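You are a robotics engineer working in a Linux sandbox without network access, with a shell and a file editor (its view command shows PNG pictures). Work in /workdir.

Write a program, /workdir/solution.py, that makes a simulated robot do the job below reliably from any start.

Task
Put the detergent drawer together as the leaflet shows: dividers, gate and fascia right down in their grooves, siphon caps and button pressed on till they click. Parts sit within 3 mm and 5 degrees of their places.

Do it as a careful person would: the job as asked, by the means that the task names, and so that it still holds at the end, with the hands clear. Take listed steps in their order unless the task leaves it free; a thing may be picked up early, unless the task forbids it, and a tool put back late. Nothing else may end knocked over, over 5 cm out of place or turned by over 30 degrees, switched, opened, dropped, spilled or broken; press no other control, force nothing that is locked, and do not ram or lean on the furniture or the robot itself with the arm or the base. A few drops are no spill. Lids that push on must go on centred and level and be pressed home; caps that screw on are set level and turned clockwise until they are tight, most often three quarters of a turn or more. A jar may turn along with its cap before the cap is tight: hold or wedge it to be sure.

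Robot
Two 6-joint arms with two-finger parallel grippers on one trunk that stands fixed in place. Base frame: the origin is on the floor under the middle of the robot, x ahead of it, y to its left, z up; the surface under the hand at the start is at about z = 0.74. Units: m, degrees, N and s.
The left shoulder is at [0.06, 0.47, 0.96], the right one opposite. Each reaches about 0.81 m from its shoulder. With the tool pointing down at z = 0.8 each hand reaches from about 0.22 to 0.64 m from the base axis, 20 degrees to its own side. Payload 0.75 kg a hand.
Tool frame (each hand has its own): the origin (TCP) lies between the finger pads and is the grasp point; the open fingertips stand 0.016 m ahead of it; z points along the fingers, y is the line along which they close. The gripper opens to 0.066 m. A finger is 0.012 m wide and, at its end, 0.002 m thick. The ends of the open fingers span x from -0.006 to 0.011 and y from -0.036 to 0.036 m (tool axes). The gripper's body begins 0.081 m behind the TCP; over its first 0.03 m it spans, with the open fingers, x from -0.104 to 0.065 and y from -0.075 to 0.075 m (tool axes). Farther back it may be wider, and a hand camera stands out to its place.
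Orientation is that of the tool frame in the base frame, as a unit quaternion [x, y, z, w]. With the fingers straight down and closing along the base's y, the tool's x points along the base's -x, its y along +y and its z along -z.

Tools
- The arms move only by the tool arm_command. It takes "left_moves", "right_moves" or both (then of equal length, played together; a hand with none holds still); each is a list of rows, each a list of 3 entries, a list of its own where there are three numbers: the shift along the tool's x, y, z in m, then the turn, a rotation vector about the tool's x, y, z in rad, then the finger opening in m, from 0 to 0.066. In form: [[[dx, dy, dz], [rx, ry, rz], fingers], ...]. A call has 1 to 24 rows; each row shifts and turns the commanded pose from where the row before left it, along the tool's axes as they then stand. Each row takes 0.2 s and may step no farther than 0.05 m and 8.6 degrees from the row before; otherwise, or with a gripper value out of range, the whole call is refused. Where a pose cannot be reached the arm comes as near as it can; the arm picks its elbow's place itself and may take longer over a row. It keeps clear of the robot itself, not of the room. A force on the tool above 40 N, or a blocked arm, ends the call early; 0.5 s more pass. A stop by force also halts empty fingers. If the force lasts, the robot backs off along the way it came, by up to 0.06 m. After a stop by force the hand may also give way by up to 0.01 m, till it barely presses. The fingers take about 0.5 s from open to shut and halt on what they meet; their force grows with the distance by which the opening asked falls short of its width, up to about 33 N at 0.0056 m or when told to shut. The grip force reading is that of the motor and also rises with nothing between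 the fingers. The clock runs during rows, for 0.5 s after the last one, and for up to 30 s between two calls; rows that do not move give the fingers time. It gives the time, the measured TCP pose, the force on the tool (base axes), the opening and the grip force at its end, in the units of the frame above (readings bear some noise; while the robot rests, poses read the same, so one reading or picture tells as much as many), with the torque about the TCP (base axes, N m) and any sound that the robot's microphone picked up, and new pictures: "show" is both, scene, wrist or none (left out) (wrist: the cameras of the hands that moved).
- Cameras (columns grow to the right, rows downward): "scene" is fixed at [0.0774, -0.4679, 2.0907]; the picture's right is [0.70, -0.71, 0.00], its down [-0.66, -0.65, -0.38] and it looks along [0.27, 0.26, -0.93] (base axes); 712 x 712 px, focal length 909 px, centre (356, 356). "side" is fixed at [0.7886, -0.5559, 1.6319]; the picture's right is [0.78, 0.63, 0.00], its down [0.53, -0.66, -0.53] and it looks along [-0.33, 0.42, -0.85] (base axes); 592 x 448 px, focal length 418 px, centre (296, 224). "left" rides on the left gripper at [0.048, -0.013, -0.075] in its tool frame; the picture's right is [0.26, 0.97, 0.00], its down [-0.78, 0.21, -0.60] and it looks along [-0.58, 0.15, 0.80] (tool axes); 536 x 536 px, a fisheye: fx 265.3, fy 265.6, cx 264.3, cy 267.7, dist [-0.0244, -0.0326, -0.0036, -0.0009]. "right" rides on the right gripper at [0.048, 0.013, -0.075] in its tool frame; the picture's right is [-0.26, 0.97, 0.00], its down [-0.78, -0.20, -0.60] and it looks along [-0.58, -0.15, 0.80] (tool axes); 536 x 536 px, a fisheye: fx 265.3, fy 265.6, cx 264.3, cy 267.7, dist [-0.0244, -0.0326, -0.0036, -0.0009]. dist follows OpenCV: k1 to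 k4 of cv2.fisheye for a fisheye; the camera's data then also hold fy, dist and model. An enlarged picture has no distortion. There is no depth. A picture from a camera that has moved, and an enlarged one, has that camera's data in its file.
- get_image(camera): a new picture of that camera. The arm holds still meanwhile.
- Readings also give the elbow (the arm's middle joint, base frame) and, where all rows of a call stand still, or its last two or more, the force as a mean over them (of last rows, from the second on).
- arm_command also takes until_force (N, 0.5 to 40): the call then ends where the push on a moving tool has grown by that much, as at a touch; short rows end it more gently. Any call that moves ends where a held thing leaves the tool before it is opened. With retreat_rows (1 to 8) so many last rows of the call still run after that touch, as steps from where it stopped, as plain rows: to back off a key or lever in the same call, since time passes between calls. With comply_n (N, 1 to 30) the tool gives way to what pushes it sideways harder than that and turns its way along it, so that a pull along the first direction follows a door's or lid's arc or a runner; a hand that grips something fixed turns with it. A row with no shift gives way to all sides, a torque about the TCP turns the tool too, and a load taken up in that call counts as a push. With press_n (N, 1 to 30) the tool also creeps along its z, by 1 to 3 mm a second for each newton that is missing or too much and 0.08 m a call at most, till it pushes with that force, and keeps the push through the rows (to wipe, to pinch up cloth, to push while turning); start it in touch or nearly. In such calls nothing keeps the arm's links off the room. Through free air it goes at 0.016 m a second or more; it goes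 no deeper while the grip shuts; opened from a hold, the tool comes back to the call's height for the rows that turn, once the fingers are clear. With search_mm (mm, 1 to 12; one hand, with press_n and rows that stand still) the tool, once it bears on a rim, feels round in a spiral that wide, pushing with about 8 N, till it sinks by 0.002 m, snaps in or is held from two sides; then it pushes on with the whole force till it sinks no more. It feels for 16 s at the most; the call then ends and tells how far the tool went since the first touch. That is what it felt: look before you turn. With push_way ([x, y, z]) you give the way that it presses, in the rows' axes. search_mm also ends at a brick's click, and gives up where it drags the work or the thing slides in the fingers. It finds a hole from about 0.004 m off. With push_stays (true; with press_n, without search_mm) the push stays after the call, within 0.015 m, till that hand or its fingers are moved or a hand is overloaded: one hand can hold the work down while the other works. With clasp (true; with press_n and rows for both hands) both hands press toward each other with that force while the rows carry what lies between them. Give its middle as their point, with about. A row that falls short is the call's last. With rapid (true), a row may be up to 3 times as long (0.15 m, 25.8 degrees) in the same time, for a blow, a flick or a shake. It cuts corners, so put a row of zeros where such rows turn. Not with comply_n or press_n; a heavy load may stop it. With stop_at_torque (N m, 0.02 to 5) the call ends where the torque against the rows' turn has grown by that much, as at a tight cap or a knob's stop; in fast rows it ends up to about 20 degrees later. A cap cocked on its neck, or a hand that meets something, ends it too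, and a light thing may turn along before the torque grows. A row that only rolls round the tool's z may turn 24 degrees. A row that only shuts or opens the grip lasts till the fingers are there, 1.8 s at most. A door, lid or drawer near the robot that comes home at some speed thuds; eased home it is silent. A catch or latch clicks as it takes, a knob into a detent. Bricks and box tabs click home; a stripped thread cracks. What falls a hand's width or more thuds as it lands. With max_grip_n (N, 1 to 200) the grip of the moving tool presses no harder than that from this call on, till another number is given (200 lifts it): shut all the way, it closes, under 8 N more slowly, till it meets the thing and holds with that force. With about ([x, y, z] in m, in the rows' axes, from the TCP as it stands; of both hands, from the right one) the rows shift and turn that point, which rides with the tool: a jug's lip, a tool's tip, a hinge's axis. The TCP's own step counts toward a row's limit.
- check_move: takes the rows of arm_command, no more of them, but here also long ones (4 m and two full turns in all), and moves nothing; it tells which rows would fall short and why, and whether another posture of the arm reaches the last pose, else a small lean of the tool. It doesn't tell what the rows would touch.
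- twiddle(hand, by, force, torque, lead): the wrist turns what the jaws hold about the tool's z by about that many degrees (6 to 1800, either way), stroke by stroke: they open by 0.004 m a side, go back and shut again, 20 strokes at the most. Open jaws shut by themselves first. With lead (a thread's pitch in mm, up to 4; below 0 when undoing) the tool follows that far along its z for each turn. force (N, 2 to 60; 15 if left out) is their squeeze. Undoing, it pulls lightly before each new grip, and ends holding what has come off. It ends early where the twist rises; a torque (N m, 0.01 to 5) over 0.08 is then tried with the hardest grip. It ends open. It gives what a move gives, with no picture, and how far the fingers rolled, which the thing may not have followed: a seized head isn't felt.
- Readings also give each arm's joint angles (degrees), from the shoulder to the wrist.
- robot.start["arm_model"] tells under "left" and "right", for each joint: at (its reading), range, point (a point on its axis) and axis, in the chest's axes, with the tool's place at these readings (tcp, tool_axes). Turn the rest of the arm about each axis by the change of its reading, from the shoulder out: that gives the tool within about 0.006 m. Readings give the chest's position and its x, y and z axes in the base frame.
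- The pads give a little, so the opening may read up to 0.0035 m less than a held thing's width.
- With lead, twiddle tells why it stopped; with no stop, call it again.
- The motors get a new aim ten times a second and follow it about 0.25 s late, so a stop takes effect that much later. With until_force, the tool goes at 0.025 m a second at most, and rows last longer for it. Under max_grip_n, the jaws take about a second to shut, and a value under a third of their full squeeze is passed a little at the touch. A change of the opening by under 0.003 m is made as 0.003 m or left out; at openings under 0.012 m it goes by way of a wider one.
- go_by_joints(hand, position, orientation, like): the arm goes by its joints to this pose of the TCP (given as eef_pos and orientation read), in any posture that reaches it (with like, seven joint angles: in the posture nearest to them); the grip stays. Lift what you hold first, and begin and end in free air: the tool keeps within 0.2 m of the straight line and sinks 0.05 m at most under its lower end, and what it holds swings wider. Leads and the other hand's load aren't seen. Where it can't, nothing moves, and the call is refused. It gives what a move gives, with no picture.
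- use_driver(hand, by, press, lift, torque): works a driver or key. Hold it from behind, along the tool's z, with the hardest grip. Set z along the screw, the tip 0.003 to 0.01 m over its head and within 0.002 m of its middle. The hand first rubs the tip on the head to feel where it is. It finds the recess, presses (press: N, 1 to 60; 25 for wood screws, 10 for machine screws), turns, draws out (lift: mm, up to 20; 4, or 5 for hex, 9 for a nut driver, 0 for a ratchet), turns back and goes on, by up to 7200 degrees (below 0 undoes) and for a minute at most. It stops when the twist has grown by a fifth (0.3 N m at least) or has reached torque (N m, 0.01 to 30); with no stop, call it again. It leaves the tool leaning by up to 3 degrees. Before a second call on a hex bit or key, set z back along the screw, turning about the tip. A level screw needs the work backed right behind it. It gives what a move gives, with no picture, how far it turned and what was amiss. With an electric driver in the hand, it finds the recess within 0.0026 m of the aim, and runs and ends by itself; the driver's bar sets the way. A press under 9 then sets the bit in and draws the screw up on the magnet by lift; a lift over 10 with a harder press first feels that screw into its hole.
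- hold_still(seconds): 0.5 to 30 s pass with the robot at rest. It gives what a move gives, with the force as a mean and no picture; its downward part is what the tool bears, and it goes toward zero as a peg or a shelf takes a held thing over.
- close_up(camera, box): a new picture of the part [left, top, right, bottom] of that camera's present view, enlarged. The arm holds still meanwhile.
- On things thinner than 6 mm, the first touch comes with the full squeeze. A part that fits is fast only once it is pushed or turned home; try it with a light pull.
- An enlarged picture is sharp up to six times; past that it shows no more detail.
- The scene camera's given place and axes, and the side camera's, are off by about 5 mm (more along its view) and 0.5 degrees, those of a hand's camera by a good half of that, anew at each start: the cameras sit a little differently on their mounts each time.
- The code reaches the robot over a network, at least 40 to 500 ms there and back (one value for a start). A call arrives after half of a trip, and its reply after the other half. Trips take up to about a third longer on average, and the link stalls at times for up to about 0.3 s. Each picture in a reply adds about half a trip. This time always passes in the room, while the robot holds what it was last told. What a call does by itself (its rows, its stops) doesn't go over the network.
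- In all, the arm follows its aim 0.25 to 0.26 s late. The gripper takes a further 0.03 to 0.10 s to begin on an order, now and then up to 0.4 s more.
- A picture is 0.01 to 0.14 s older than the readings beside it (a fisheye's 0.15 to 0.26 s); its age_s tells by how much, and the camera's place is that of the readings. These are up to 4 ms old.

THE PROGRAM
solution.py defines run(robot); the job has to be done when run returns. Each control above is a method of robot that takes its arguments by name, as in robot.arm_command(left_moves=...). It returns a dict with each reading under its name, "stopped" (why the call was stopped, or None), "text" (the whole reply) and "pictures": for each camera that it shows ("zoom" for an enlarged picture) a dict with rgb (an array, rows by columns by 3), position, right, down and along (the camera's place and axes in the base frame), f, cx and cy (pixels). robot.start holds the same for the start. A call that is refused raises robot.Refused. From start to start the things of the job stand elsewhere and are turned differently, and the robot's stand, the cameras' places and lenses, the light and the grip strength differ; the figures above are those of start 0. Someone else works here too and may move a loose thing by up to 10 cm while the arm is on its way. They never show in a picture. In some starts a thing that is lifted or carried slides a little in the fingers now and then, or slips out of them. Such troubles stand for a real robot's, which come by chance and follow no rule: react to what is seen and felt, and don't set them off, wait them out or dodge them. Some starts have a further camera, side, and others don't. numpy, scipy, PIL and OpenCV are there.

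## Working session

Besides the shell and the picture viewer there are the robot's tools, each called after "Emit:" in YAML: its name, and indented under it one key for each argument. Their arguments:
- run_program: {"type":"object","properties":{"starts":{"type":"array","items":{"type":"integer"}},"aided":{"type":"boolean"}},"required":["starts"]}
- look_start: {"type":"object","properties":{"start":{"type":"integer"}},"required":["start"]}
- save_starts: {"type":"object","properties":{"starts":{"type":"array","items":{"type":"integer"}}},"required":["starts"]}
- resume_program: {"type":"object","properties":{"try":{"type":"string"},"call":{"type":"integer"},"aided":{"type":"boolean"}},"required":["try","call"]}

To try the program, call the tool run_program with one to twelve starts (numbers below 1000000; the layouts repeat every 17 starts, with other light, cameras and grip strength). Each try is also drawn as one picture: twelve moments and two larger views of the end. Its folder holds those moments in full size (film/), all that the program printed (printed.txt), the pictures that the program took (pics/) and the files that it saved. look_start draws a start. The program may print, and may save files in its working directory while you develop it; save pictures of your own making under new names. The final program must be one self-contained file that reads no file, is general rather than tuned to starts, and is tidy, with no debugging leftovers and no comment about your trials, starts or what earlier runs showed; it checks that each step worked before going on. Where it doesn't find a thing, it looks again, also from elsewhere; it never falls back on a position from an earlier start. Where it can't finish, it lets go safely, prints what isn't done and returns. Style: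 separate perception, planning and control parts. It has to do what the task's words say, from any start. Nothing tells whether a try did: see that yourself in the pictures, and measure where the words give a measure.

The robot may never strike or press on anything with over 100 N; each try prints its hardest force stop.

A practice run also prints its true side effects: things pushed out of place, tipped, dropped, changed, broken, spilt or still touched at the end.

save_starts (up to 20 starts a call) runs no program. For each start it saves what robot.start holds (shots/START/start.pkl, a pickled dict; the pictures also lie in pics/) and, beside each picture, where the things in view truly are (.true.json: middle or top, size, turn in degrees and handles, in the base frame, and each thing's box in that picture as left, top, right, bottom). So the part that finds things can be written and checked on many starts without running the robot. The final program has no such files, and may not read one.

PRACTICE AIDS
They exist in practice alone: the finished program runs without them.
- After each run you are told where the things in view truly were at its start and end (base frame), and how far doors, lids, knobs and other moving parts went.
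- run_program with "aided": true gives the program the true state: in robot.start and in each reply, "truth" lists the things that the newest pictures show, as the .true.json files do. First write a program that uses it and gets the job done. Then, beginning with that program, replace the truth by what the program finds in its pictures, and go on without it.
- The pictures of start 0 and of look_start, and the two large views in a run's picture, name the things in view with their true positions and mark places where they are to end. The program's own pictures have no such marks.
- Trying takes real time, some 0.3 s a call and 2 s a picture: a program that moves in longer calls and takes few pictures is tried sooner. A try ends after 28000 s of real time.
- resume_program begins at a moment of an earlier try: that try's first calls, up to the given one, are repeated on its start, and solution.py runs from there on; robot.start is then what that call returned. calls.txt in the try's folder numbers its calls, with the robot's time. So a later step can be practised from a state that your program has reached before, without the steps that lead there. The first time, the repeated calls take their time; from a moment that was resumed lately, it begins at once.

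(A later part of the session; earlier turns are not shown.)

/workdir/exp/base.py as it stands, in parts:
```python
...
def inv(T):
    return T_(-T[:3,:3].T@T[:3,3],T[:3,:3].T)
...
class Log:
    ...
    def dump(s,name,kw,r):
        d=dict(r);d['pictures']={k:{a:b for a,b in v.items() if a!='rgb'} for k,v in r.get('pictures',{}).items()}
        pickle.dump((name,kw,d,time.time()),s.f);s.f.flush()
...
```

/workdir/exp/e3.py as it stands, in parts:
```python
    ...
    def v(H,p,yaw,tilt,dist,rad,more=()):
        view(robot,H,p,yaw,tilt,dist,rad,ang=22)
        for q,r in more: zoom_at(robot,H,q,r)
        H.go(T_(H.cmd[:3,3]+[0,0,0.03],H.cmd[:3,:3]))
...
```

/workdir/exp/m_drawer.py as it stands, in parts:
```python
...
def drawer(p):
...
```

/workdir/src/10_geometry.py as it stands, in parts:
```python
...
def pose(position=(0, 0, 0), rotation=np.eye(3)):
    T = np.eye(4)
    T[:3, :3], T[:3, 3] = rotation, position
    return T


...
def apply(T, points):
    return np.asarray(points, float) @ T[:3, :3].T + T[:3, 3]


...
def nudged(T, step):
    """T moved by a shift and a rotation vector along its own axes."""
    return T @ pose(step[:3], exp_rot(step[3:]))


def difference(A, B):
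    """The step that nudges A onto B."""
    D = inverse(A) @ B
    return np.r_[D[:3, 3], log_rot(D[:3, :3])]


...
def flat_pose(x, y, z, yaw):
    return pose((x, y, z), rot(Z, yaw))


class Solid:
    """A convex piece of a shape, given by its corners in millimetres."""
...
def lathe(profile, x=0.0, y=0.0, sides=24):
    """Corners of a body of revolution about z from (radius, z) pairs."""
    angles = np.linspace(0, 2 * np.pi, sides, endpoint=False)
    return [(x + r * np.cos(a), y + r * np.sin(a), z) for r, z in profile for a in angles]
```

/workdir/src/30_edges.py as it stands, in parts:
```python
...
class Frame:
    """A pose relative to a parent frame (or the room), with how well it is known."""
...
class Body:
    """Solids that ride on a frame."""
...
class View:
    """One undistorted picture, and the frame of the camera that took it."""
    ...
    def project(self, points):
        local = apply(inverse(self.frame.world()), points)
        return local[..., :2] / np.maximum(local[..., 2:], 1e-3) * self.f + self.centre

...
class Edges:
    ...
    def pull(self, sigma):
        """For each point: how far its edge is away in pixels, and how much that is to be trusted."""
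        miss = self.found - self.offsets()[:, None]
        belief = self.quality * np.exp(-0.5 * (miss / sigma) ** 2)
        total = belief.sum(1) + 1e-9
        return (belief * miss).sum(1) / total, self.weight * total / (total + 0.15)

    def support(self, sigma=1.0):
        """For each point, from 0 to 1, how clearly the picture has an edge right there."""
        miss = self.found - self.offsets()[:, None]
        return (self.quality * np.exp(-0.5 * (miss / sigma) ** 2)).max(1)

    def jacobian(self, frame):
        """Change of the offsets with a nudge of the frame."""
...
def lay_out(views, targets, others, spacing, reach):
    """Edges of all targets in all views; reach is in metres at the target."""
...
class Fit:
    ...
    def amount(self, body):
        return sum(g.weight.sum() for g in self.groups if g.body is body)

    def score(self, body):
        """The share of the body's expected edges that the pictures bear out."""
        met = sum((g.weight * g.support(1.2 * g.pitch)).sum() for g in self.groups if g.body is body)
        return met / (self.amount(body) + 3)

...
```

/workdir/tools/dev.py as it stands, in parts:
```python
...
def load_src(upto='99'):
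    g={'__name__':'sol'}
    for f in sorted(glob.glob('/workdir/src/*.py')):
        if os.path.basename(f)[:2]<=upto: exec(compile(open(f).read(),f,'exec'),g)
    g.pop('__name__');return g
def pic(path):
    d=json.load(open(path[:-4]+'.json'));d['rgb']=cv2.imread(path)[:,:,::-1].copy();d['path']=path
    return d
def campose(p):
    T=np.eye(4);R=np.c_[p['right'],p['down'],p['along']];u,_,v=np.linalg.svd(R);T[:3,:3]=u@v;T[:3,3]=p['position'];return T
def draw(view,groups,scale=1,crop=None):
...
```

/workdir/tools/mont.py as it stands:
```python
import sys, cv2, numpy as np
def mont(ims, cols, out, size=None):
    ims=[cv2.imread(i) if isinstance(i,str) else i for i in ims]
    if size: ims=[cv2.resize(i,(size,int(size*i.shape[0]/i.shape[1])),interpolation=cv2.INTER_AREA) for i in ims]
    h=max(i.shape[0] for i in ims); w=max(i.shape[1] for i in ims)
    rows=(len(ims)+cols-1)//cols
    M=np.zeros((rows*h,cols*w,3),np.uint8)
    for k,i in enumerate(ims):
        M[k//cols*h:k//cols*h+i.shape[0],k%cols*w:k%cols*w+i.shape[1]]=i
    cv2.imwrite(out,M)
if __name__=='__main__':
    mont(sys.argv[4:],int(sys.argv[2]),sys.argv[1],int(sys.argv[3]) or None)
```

```bash
cd /workdir; cat > tools/pfit.py <<'E'
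from dev import *
globals().update(load_src('39'))
U=np.repeat([MM,np.radians(1)],3)
def stations(files,spread=(10,10,10,4,4,4)):
    views=[];last=None
    for f in files:
        p=pic(f);T=campose(p)
        if last is None or gap(last.expected,T)[0]>0.003: last=Frame(T,spread=spread)
        views.append(View(p,last))
    return views
def pfit(views,body,fn,P,free,tones,frames,rounds=(0.002,0.0015,0.001,0.001),others=(),sig=2.0,quiet=False):
    P=dict(P);P0=dict(P)
    tn=lambda i: tones if isinstance(tones,str) else tones[i]
    for reach in rounds:
        body.solids=[Solid(s,tn(i)) for i,s in enumerate(fn(P))]
        groups=lay_out(views,[body],others,5,reach)
        def pts(g,S):
            V=[np.array(s)*MM for s in S];off=np.cumsum([0]+[len(v) for v in V]);V=np.concatenate(V)
            if not hasattr(g,'ix'): g.ix=np.array([body.solids[a].edges[b]+off[a] for a,b in g.source])
            return V[g.ix[:,0]]*(1-g.share[:,None])+V[g.ix[:,1]]*g.share[:,None]
        S0=fn(P);Sk=[fn({**P,k:P[k]+0.01}) for k in free]
        for g in groups:
            b=pts(g,S0);g.dP=np.stack([(pts(g,s)-b)/0.01 for s in Sk],-1) if free else np.zeros(b.shape+(0,))
        n=6*len(frames);N=n+len(free)
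        for share in (0.5,0.4,0.3,0.2,0.15,0.1,0.1):
            H=np.zeros((N,N));G=np.zeros(N)
            for g in groups:
                s=max(share*g.reach,0.9*g.pitch);miss,tr=g.pull(s)
                Jb=g.jacobian(body.frame)[:,:3]
                J=np.hstack([g.jacobian(f) for f in frames]+[np.einsum('ni,nik->nk',Jb,g.dP)])
                tr=tr/s**2/4;H+=(J*tr[:,None]).T@J;G+=J.T@(tr*miss)
            for k,f in enumerate(frames):
                b=slice(6*k,6*k+6);H[b,b]+=f.information;G[b]-=f.information@difference(f.expected,f.T)
            for k,nm in enumerate(free): H[n+k,n+k]+=1/sig**2;G[n+k]-=(P[nm]-P0[nm])/sig**2
            d=np.linalg.solve(H,G)
            for k,f in enumerate(frames): f.T=nudged(f.T,d[6*k:6*k+6])
            for k,nm in enumerate(free): P[nm]+=d[n+k]
            for g in groups: g.points=g.points+g.dP@d[n:]
    sd=np.sqrt(np.diag(np.linalg.inv(H)))[n:]
    if not quiet:
        print(' '.join(f'{k}={P[k]:.2f}({s:.2f})' for k,s in zip(free,sd)))
        print('scores',[round(float((g.weight*g.support(1.2)).sum()/g.weight.sum()),2) for g in groups])
    return P,groups
def multifit(vs,body,fr,n=12,reach=0.008,amp=(8,8,8,2,2,2),others=()):
    rng=np.random.default_rng(0);T0=fr.T.copy();best=None
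    for i in range(n):
        fr.T=nudged(T0,rng.normal(size=6)*U*amp*(i>0))
        try: r=fit(vs,[body],[fr],others,reach=reach)
        except Exception as e: continue
        s=r.score(body)*r.amount(body)**0.3
        if best is None or s>best[0]: best=(s,fr.T.copy(),r.score(body))
    fr.T=best[1];return best[2]
E
cat > exp/m_drawer2.py <<'E'
import sys;sys.path[:0]=['/workdir/tools','/workdir/exp']
from pfit import *
from m_drawer import P,drawer
files=sorted(glob.glob('runs/005_start3/pics/*zoom.png'))
views=stations(files)
body=Body([Solid(s,'white') for s in drawer(P)],Frame(flat_pose(0.459,-0.142,0.74,178)))
frames=list(dict.fromkeys(v.frame for v in views))
for f in frames:
    vs=[v for v in views if v.frame is f]
    f.T=nudged(f.T,np.array([0,0,-14,0,0,4])*U)
    s=multifit(vs,body,f,n=8)
    print(len(vs),round(s,2),difference(f.expected,f.T)/U)
free=[k for k in P if k not in('L','H')]
P,groups=pfit(views,body,drawer,P,free,'white',frames,rounds=(0.004,0.003,0.002,0.0015,0.001))
for f in frames:
    vs=[v for v in views if v.frame is f]
    s=multifit(vs,body,f,n=8,amp=(4,4,4,1,1,1))
P,groups=pfit(views,body,drawer,P,free,'white',frames)
for f in frames: print(difference(f.expected,f.T)/U)
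pickle.dump((P,[(f.expected,f.T) for f in frames]),open('exp/drawer.pkl','wb'))
mont([draw(views[k],groups) for k in (2,5,7,20,21,22,23,24,25)],3,'view/a.png')
E
time python3 exp/m_drawer2.py
```

```text
4 0.37 [-0.92  13.036 -5.992  4.819 -1.033  3.981]
4 0.45 [ -6.577  -4.    -15.199  -2.667   1.447   5.027]
1 0.49 [12.248 10.762 -8.452  3.215 -2.067  1.743]
3 0.3 [-9.98  14.895 -5.85   4.001  1.199  5.137]
4 0.48 [ -2.617   0.46  -16.061   0.239  -1.035   6.445]
4 0.39 [ 11.897  -3.557 -11.054  -4.322  -2.053   2.889]
1 0.27 [-11.663  -9.23  -18.058  -2.201   2.363   6.43 ]
1 0.43 [-2.991  0.147 -8.211 -0.006 -0.097  6.311]
1 0.38 [ 2.853  1.371 10.272  1.295 -1.663  3.147]
1 0.22 [ -5.451 -22.695  -8.73   -6.25   -0.442   6.717]
1 0.47 [ 3.276  7.536 17.135  6.216 -5.822  3.642]
1 0.32 [-3.38   2.775 -0.902  2.269 -0.643  5.436]
1 0.65 [-0.798  2.956  3.946  1.188 -1.205  5.323]
W=58.39(0.03) t=2.86(0.02) fl=3.21(0.10) g=1.72(0.04) rt=0.03(0.06) rd=4.24(0.05) rh=48.07(0.17) gm=3.14(0.06) mt=1.22(0.09) mh=2.32(0.39) xa=-35.77(0.11) xb=38.63(0.13) xg=-11.41(0.10) yl=0.03(0.05) p1=1.39(0.13) p2=75.09(0.12) py=28.10(0.09) pr=3.97(0.12) pr2=3.86(0.08) ph=31.85(0.31) pc=1.22(1.90) br=7.34(0.11) bh=5.20(0.49) sx=98.91(0.06) sy=-28.11(0.10) sa=7.92(0.05) sb=9.98(0.06) si=4.24(0.09) sj=6.33(0.10) sh=44.17(0.18) fw=60.96(0.21) ft=1.30(0.26) fh=47.37(0.29)
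scores [0.55, 0.54, 0.55, 0.47, 0.65, 0.67, 0.42, 0.54, 0.29, 0.37, 0.2, 0.49, 0.49, 0.48, 0.65, 0.59, 0.52, 0.26, 0.68, 0.49, 0.31, 0.64, 0.47, 0.23, 0.45, 0.26, 0.7]
W=57.99(0.02) t=2.85(0.02) fl=3.55(0.09) g=1.69(0.04) rt=0.00(0.05) rd=4.10(0.04) rh=48.32(0.14) gm=3.10(0.05) mt=1.21(0.07) mh=3.11(0.33) xa=-36.04(0.09) xb=38.02(0.09) xg=-10.03(0.07) yl=0.02(0.04) p1=0.92(0.10) p2=75.04(0.08) py=28.03(0.06) pr=3.80(0.15) pr2=4.03(0.05) ph=33.05(0.23) pc=1.22(2.00) br=7.05(0.07) bh=5.92(0.36) sx=99.07(0.05) sy=-28.07(0.07) sa=7.90(0.04) sb=9.89(0.05) si=4.21(0.06) sj=6.27(0.07) sh=44.04(0.14) fw=57.79(0.09) ft=2.75(0.17) fh=47.80(0.64)
scores [0.57, 0.58, 0.58, 0.51, 0.66, 0.67, 0.64, 0.58, 0.55, 0.64, 0.46, 0.54, 0.64, 0.75, 0.67, 0.66, 0.54, 0.48, 0.7, 0.56, 0.6, 0.66, 0.48, 0.27, 0.54, 0.44, 0.69]
[-1.38   7.329 -5.177  3.779 -0.499  3.974]
[-1.423 -5.153 -7.539 -2.264  1.286  4.94 ]
[ 2.85   6.424 -2.154  1.531 -3.75   0.768]
[-2.999  6.368 -5.136  3.653  0.013  4.262]
[-3.257  2.492 -5.697  0.666 -1.176  6.186]
[ 8.394 -8.577 -4.539 -4.217 -1.713  3.046]
[-0.84   7.916 -6.632  3.575 -0.918  4.288]
[-2.391 -1.474 -8.196 -0.2   -0.68   6.205]
[ 6.756  9.375 -2.552  3.61  -3.826  2.502]
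[-4.235  2.909 -5.242  1.076 -1.145  5.308]
[-4.07   4.877 -3.772  2.415 -0.677  5.187]
[-3.823  3.264 -5.605  0.749 -0.554  6.136]
[-3.846 -1.089 -9.184 -0.759 -0.461  6.372]
real	0m21.039s
user	0m24.108s
sys	0m0.341s
```

View /workdir/view/a.png

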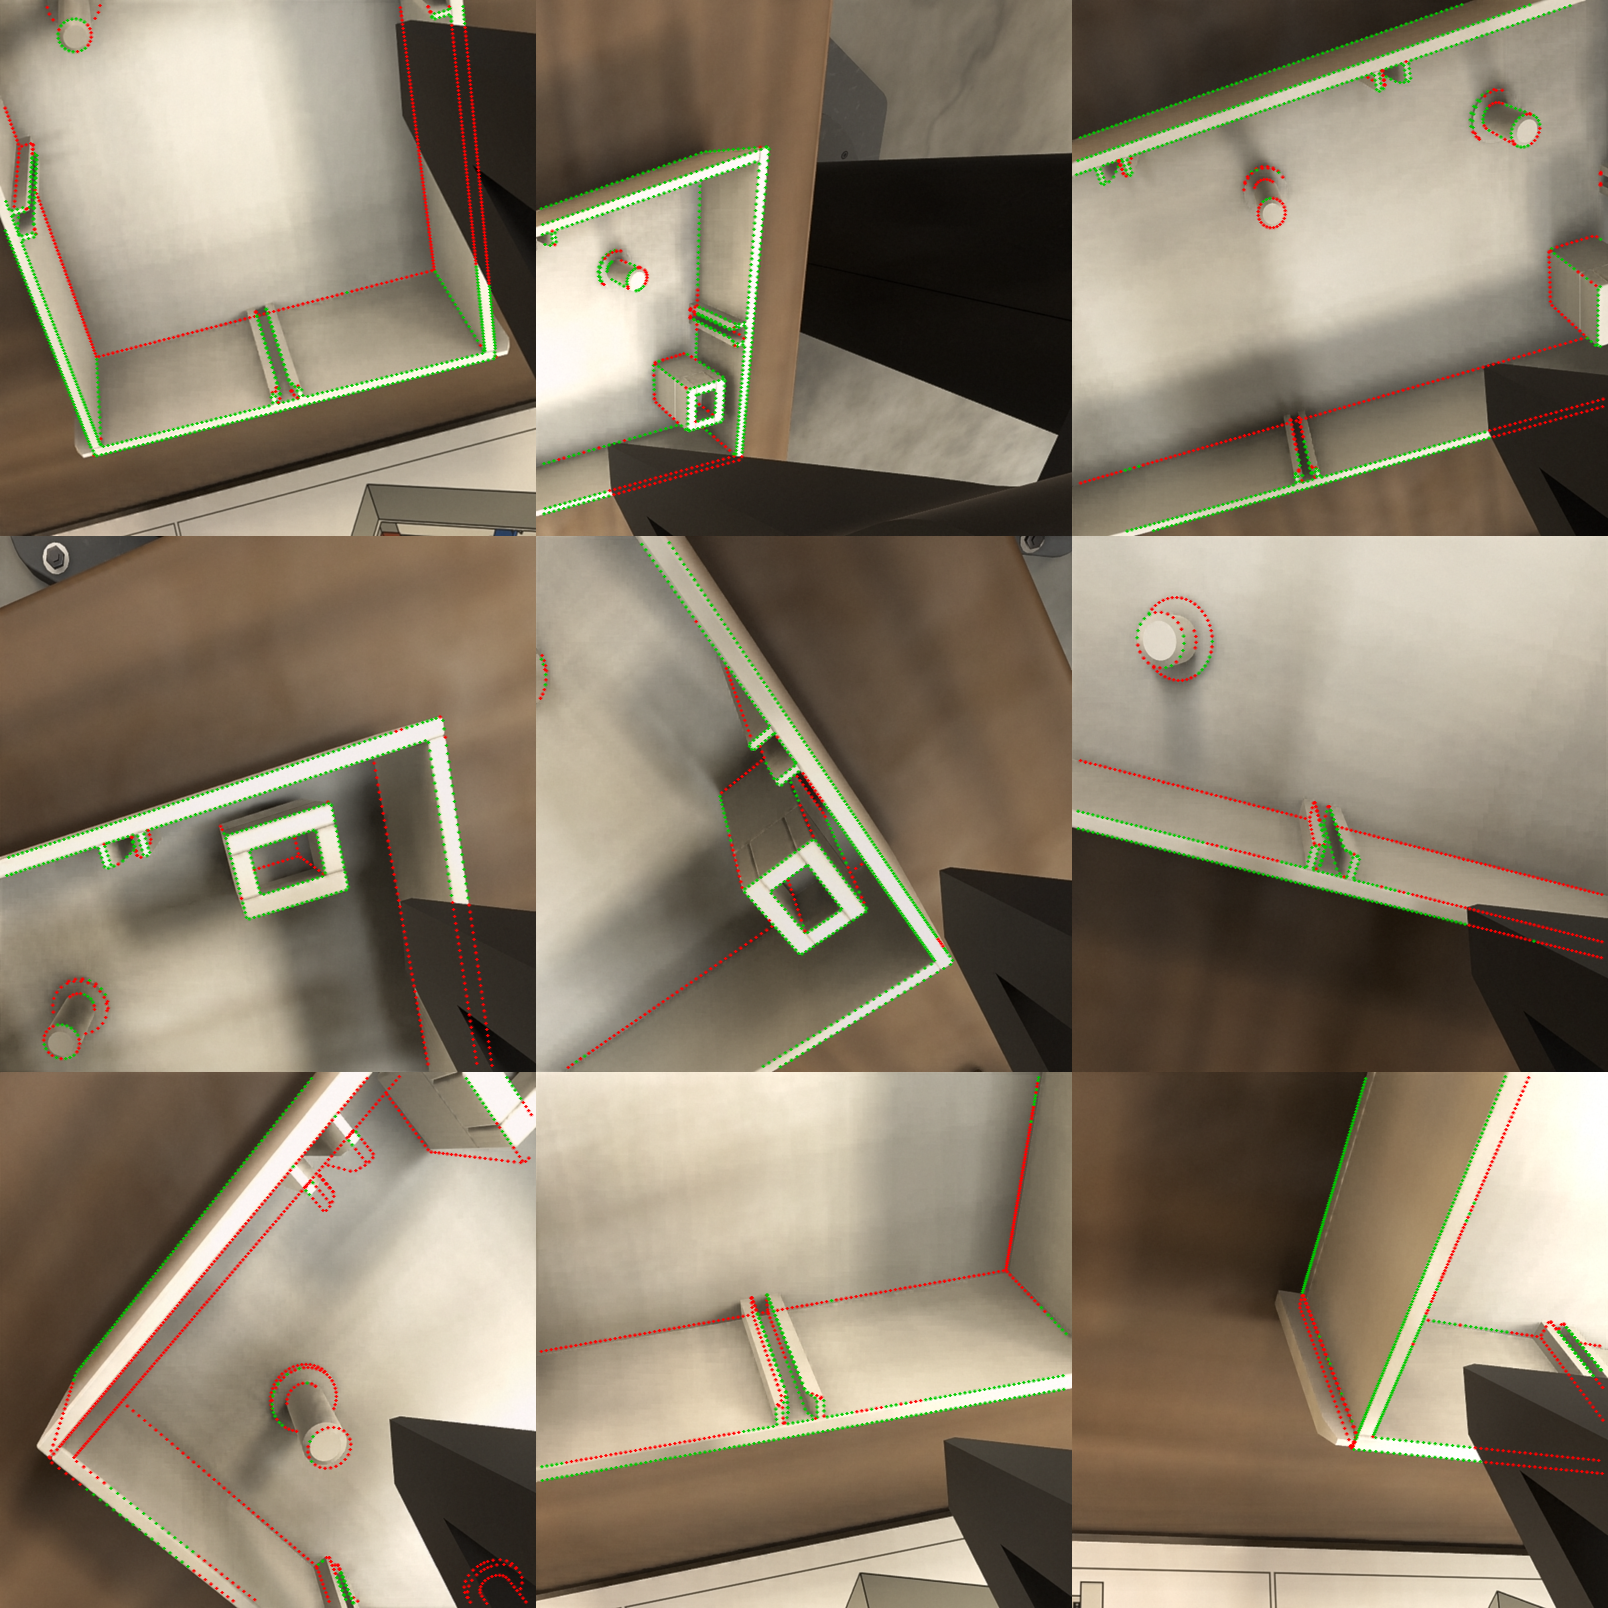

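```bash
cd /workdir; cat > exp/m_drawer3.py <<'E'
import sys;sys.path[:0]=['/workdir/tools','/workdir/exp']
from pfit import *
from m_drawer import drawer as d0
P,fr=pickle.load(open('exp/drawer.pkl','rb'))
P.update(W=58,t=3,fl=3,g=1.75,ro=4.25,gm=3.1,rd=4,rh=48,mh=3,pr=4.5,pr2=3.3,pc=2,ph=33,fw=63,ft=2.4,fh=48,fc=2,fch=4,fx=0,ftt=1.2,bh=4)
def drawer(p):
    p=dict(p);p['rt']=p['ro']-p['g'];p['mt']=p['ro']-p['gm']
    S=d0(p);L=p['L'];x=-L+p['fx']
    for i,s in ((3,-1),(10,1)):
        S[i]=box((x,x+p['ft']),(s*p['W'],s*p['fw']),(0,p['fh']-p['fch']))+box((x+p['ft']/2-p['ftt']/2,x+p['ft']/2+p['ftt']/2),(s*p['W'],s*(p['fw']-p['fc'])),(p['fh'],))
    return S
files=sorted(glob.glob('runs/005_start3/pics/*zoom.png'))
views=stations(files)
body=Body([Solid(s,'white') for s in drawer(P)],Frame(flat_pose(0.459,-0.142,0.74,178)))
frames=list(dict.fromkeys(v.frame for v in views))
for f,(e,T) in zip(frames,fr):
    f.T=T;vs=[v for v in views if v.frame is f]
    s=multifit(vs,body,f,n=16 if len(vs)==1 else 2,amp=(3,3,3,1,1,1),reach=0.005)
free=[k for k in P if k not in('L','H','rt','mt')]
P,groups=pfit(views,body,drawer,P,free,'white',frames,rounds=(0.001,0.001,0.0006),sig=1)
pickle.dump((P,[(f.expected,f.T) for f in frames]),open('exp/drawer2.pkl','wb'))
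def crop(k,pt,r=70,sc=3):
    v=views[k];c=v.project(apply(body.frame.T,np.array(pt)*MM)).astype(int);c=np.clip(c,r,536-r)
    a=draw(v,groups,sc)[(c[1]-r)*sc:(c[1]+r)*sc,(c[0]-r)*sc:(c[0]+r)*sc];return a
mont([crop(25,(-114,60,45)),crop(2,(-114,60,40),50,4),crop(6,(-114,60,40),50,4),crop(23,(75,28,25)),crop(24,(-112,0,40)),crop(22,(1,28,25))],3,'view/a.png')
E
time python3 exp/m_drawer3.py
```

```text
W=57.99(0.02) t=2.88(0.02) fl=3.69(0.09) g=1.68(0.03) rd=4.07(0.04) rh=48.23(0.13) gm=3.12(0.04) mh=3.23(0.37) xa=-36.12(0.09) xb=37.99(0.09) xg=-10.04(0.07) yl=0.02(0.04) p1=0.97(0.09) p2=75.04(0.07) py=28.09(0.05) pr=4.02(0.04) pr2=2.82(0.05) ph=34.32(0.23) pc=1.25(0.28) br=7.10(0.08) bh=6.00(0.34) sx=99.06(0.04) sy=-28.06(0.06) sa=7.90(0.04) sb=9.90(0.05) si=4.22(0.06) sj=6.31(0.07) sh=43.96(0.14) fw=63.11(0.07) ft=3.15(0.18) fh=48.07(0.20) ro=4.32(0.03) fc=1.96(0.23) fch=3.97(0.45) fx=-0.31(0.16) ftt=1.32(0.22)
scores [0.57, 0.58, 0.58, 0.52, 0.65, 0.67, 0.66, 0.58, 0.55, 0.62, 0.44, 0.55, 0.63, 0.75, 0.66, 0.65, 0.54, 0.48, 0.71, 0.56, 0.61, 0.69, 0.44, 0.63, 0.56, 0.5, 0.69]
real	0m7.073s
user	0m8.403s
sys	0m0.196s
```

View /workdir/view/a.png

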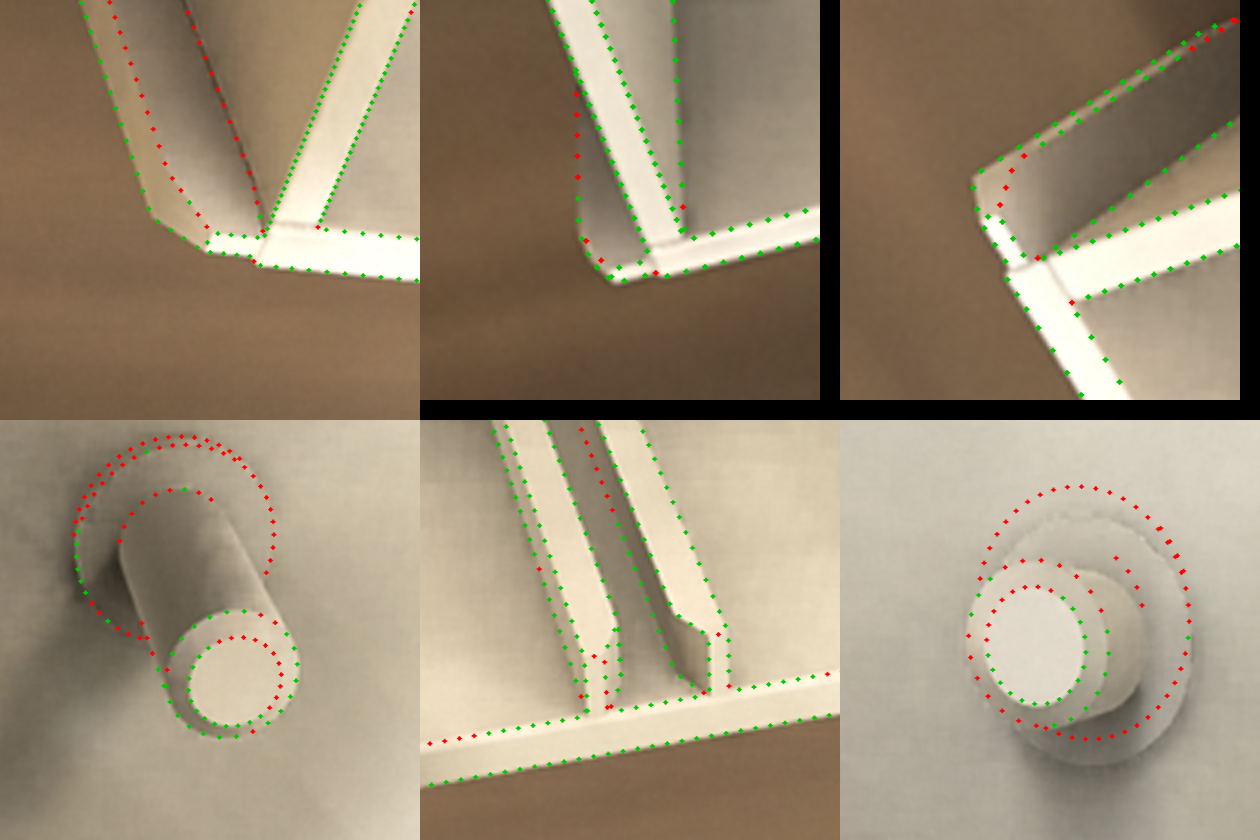

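```bash
cd /workdir; cat > exp/m_parts.py <<'E'
import sys;sys.path[:0]=['/workdir/tools','/workdir/exp']
from pfit import *
files=sorted(glob.glob('runs/006_start3/pics/*zoom.png'))
def ribs(p,place):
    out=[]
    for s in (-1,1):
        a=[(u*s,d,z) for u in (1.75,4.3) for d in (0,4) for z in (0,41)]+[(u*s,d,44) for u in (3.1,4.3) for d in (0,4)]
        out+=[[place(*q) for q in a]]
    return out
def longd(p):
    S=[box((-p['L'],p['L']),(-p['t'],p['t']),(0,p['H']))]
    for x,s in ((p['xa'],1),(p['xb'],1),(p['xg'],-1)): S+=ribs(p,lambda u,d,z:(x+u,s*(p['t']+d),z))
    return S
def cover(p):
    S=[box((-75,75),(-p['W'],p['W']),(p['z0'],p['z1'])),box((-p['hl'],p['hl']),(p['hy']-p['ht'],p['hy']+p['ht']),(p['z1'],p['H']))]
    for x in (p['xa'],p['xb']): S.append(lathe([(p['r'],p['z1']-0.5),(p['r'],p['z1']+0.05)],x,p['y']))
    return S
def rr(a,b,r,z):
    return [(sx*(a-r+r*np.cos(t)),sy*(b-r+r*np.sin(t)),z) for sx in(-1,1) for sy in(-1,1) for t in (0,np.pi/4,np.pi/2)]
def button(p):
    r=p['r']
    head=rr(8-0.7*r,11-0.7*r,0.3*r,p['z1'])+rr(8,11,r,p['z1']+0.7*r)+rr(8,11,r,p['H']-0.7*r)+rr(8-0.7*r,11-0.7*r,0.3*r,p['H'])
    return [head,box((-p['a'],p['a']),(-p['b'],p['b']),(p['c'],p['z1']))+box((-p['a']+p['c2'],p['a']-p['c2']),(-p['b']+p['c2'],p['b']-p['c2']),(0,))]
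def cap(p): return [lathe([(p['r'],0),(p['r'],p['H']-p['c']),(p['r2'],p['H'])])]
def fascia(p):
    r=p['r'];pts=[(x,sy*(75-r+r*np.cos(t)),35+sz*(35-r+r*np.sin(t))) for x in (-p['t'],0) for sy in (-1,1) for sz in (-1,1) for t in np.linspace(0,np.pi/2,5)]
    S=[pts,box((0,p['sd']),(-p['sl'],p['sl']),(p['s0'],p['s1']))]
    for s in (-1,1):
        S+=[box((0,p['d1']),(s*p['y1'],s*p['y2']),(p['c0'],p['c1'])),box((p['d0'],p['d1']),(s*p['y0'],s*p['y1']),(p['c0'],p['c1']))]
    S.append(box((-p['t']-0.05,-p['t']+1),(-p['gl'],p['gl']),(p['g0'],p['g1'])))
    return S
def gate(p):
    return [box((-p['t'],p['t']),(-p['W'],p['W']),(p['c'],p['H']))+box((-p['t'],p['t']),(-p['W']+p['c2'],p['W']-p['c2']),(0,)),box((-p['t'],p['t']),(-p['w'],p['w']),(p['H'],54))]
def short(p): return gate(p)[:1]
def job(name,fn,P,fixed,tones,T,idx,init,n=14,amp=(6,6,6,2,2,2),reach=0.008):
    views=stations([files[i] for i in idx]);tn=lambda i: tones if isinstance(tones,str) else tones[i]
    body=Body([Solid(s,tn(i)) for i,s in enumerate(fn(P))],Frame(T))
    frames=list(dict.fromkeys(v.frame for v in views));free=[k for k in P if k not in fixed]
    print(name)
    for f in frames: f.T=nudged(f.T,np.array(init)*U)
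    for it in range(2):
        for f in frames: multifit([v for v in views if v.frame is f],body,f,n=n,amp=np.array(amp)/(1+2*it),reach=reach/(1+it))
        P,groups=pfit(views,body,fn,P,free,tones,frames,rounds=(0.003,0.002,0.001) if it==0 else (0.0015,0.001,0.001),quiet=it==0)
    for f in frames: print('  ',difference(f.expected,f.T)/U)
    return [draw(v,groups) for v in views]
ims=[]
w=sys.argv[1]
if 'l' in w: ims+=job('long',longd,dict(L=111.5,t=1.5,H=44,xa=-36,xb=38,xg=-10),['H'],'white',flat_pose(.556,-.439,.749,-91),[0,1,3,4,5,6],[0,0,-6,1,-1,4])[:3]
if 'c' in w: ims+=job('cover',cover,dict(W=29,z0=5,z1=8,hl=20,hy=0,ht=2.5,H=21,xa=-55,xb=55,y=0,r=11),['H'],['blue','blue','hole','hole'],flat_pose(.476,-.437,.749,-91),[0,2,5,7],[0,0,-6,1,-1,4])[::3]
if 'f' in w: ims+=job('fascia',fascia,dict(r=6,t=12,sd=3,sl=50,s0=48,s1=51,d0=3.6,d1=7,y0=59,y1=63.6,y2=67,c0=0,c1=44,gl=40,g0=20,g1=40),[],['white']*6+['hole'],flat_pose(.556,.274,.74,97)@pose((.0025,0,0)),[14,15,16,17,18,19],[0,0,0,0,0,0],n=30,reach=0.012)
if 'g' in w:
    ims+=job('gate',gate,dict(t=1.5,W=26.5,H=42,w=10,c=1,c2=1),[],'blue',flat_pose(.425,.084,.749,-90),[20,21],[0]*6,n=30)
    ims+=job('short',short,dict(t=1.5,W=26.5,H=44,w=10,c=1,c2=1),['H','w'],'grey',flat_pose(.535,.117,.749,-90),[22],[0]*6,n=30)
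mont(ims,3,'view/a.png',480)
E
time python3 exp/m_parts.py lcfg
```

```text
long
L=111.39(0.66) t=1.55(0.02) xa=-36.23(0.36) xb=37.78(0.39) xg=-10.18(0.31)
scores [0.55, 0.61, 0.56, 0.57, 0.77, 0.74]
   [ 0.6    7.621 -1.83   2.497 -1.927  6.103]
   [ 9.93  -3.208 -3.422 -2.869 -4.407  0.789]
   [ 0.527 -5.769 -5.561 -4.503 -0.558  3.399]
cover
W=29.20(0.15) z0=8.73(0.33) z1=8.66(0.33) hl=19.62(0.28) hy=-0.26(0.17) ht=2.87(0.11) xa=-55.00(2.00) xb=55.00(2.00) y=0.00(2.00) r=11.00(2.00)
scores [0.87, 0.87, 0.83, 0.8]
   [-0.899  3.094 -3.152  1.312 -1.455  6.342]
   [-2.376 -1.589 -4.853 -3.766 -0.082  3.507]
   [-1.334  2.111 -4.28  -2.735 -2.502  5.868]
fascia
r=5.91(0.23) t=12.13(0.06) sd=2.69(0.10) sl=49.77(0.20) s0=50.07(0.14) s1=50.07(0.22) d0=3.46(0.19) d1=6.98(0.13) y0=58.36(0.09) y1=63.23(0.19) y2=67.01(0.07) c0=0.12(0.38) c1=46.97(0.26) gl=41.83(0.21) g0=13.85(0.22) g1=36.03(0.19)
scores [0.63, 0.7, 0.83, 0.89, 0.89, 0.9]
   [ 0.086  1.081  7.263  2.181 -1.71   3.936]
   [ 7.004 -2.132  2.561 -0.982 -3.666  1.418]
   [-0.06  -1.351  4.659 -0.592 -1.875  5.07 ]
   [ 2.667 -2.704  1.076 -1.846 -3.389  3.373]
gate
t=1.57(0.04) W=27.93(0.44) H=39.55(0.11) w=11.39(0.22) c=0.46(1.48) c2=1.00(2.00)
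scores [0.58, 0.81]
   [ 0.994  1.923 -4.655  0.15  -2.558  4.471]
   [ 0.785 -1.86  -4.788 -2.057 -1.995  3.391]
short
t=1.59(0.09) W=27.04(0.83) c=1.03(0.96) c2=1.00(2.00)
scores [0.67]
   [-2.055 -0.726  0.918 -0.253 -2.357  4.561]
real	0m13.977s
user	0m14.071s
sys	0m0.096s
```

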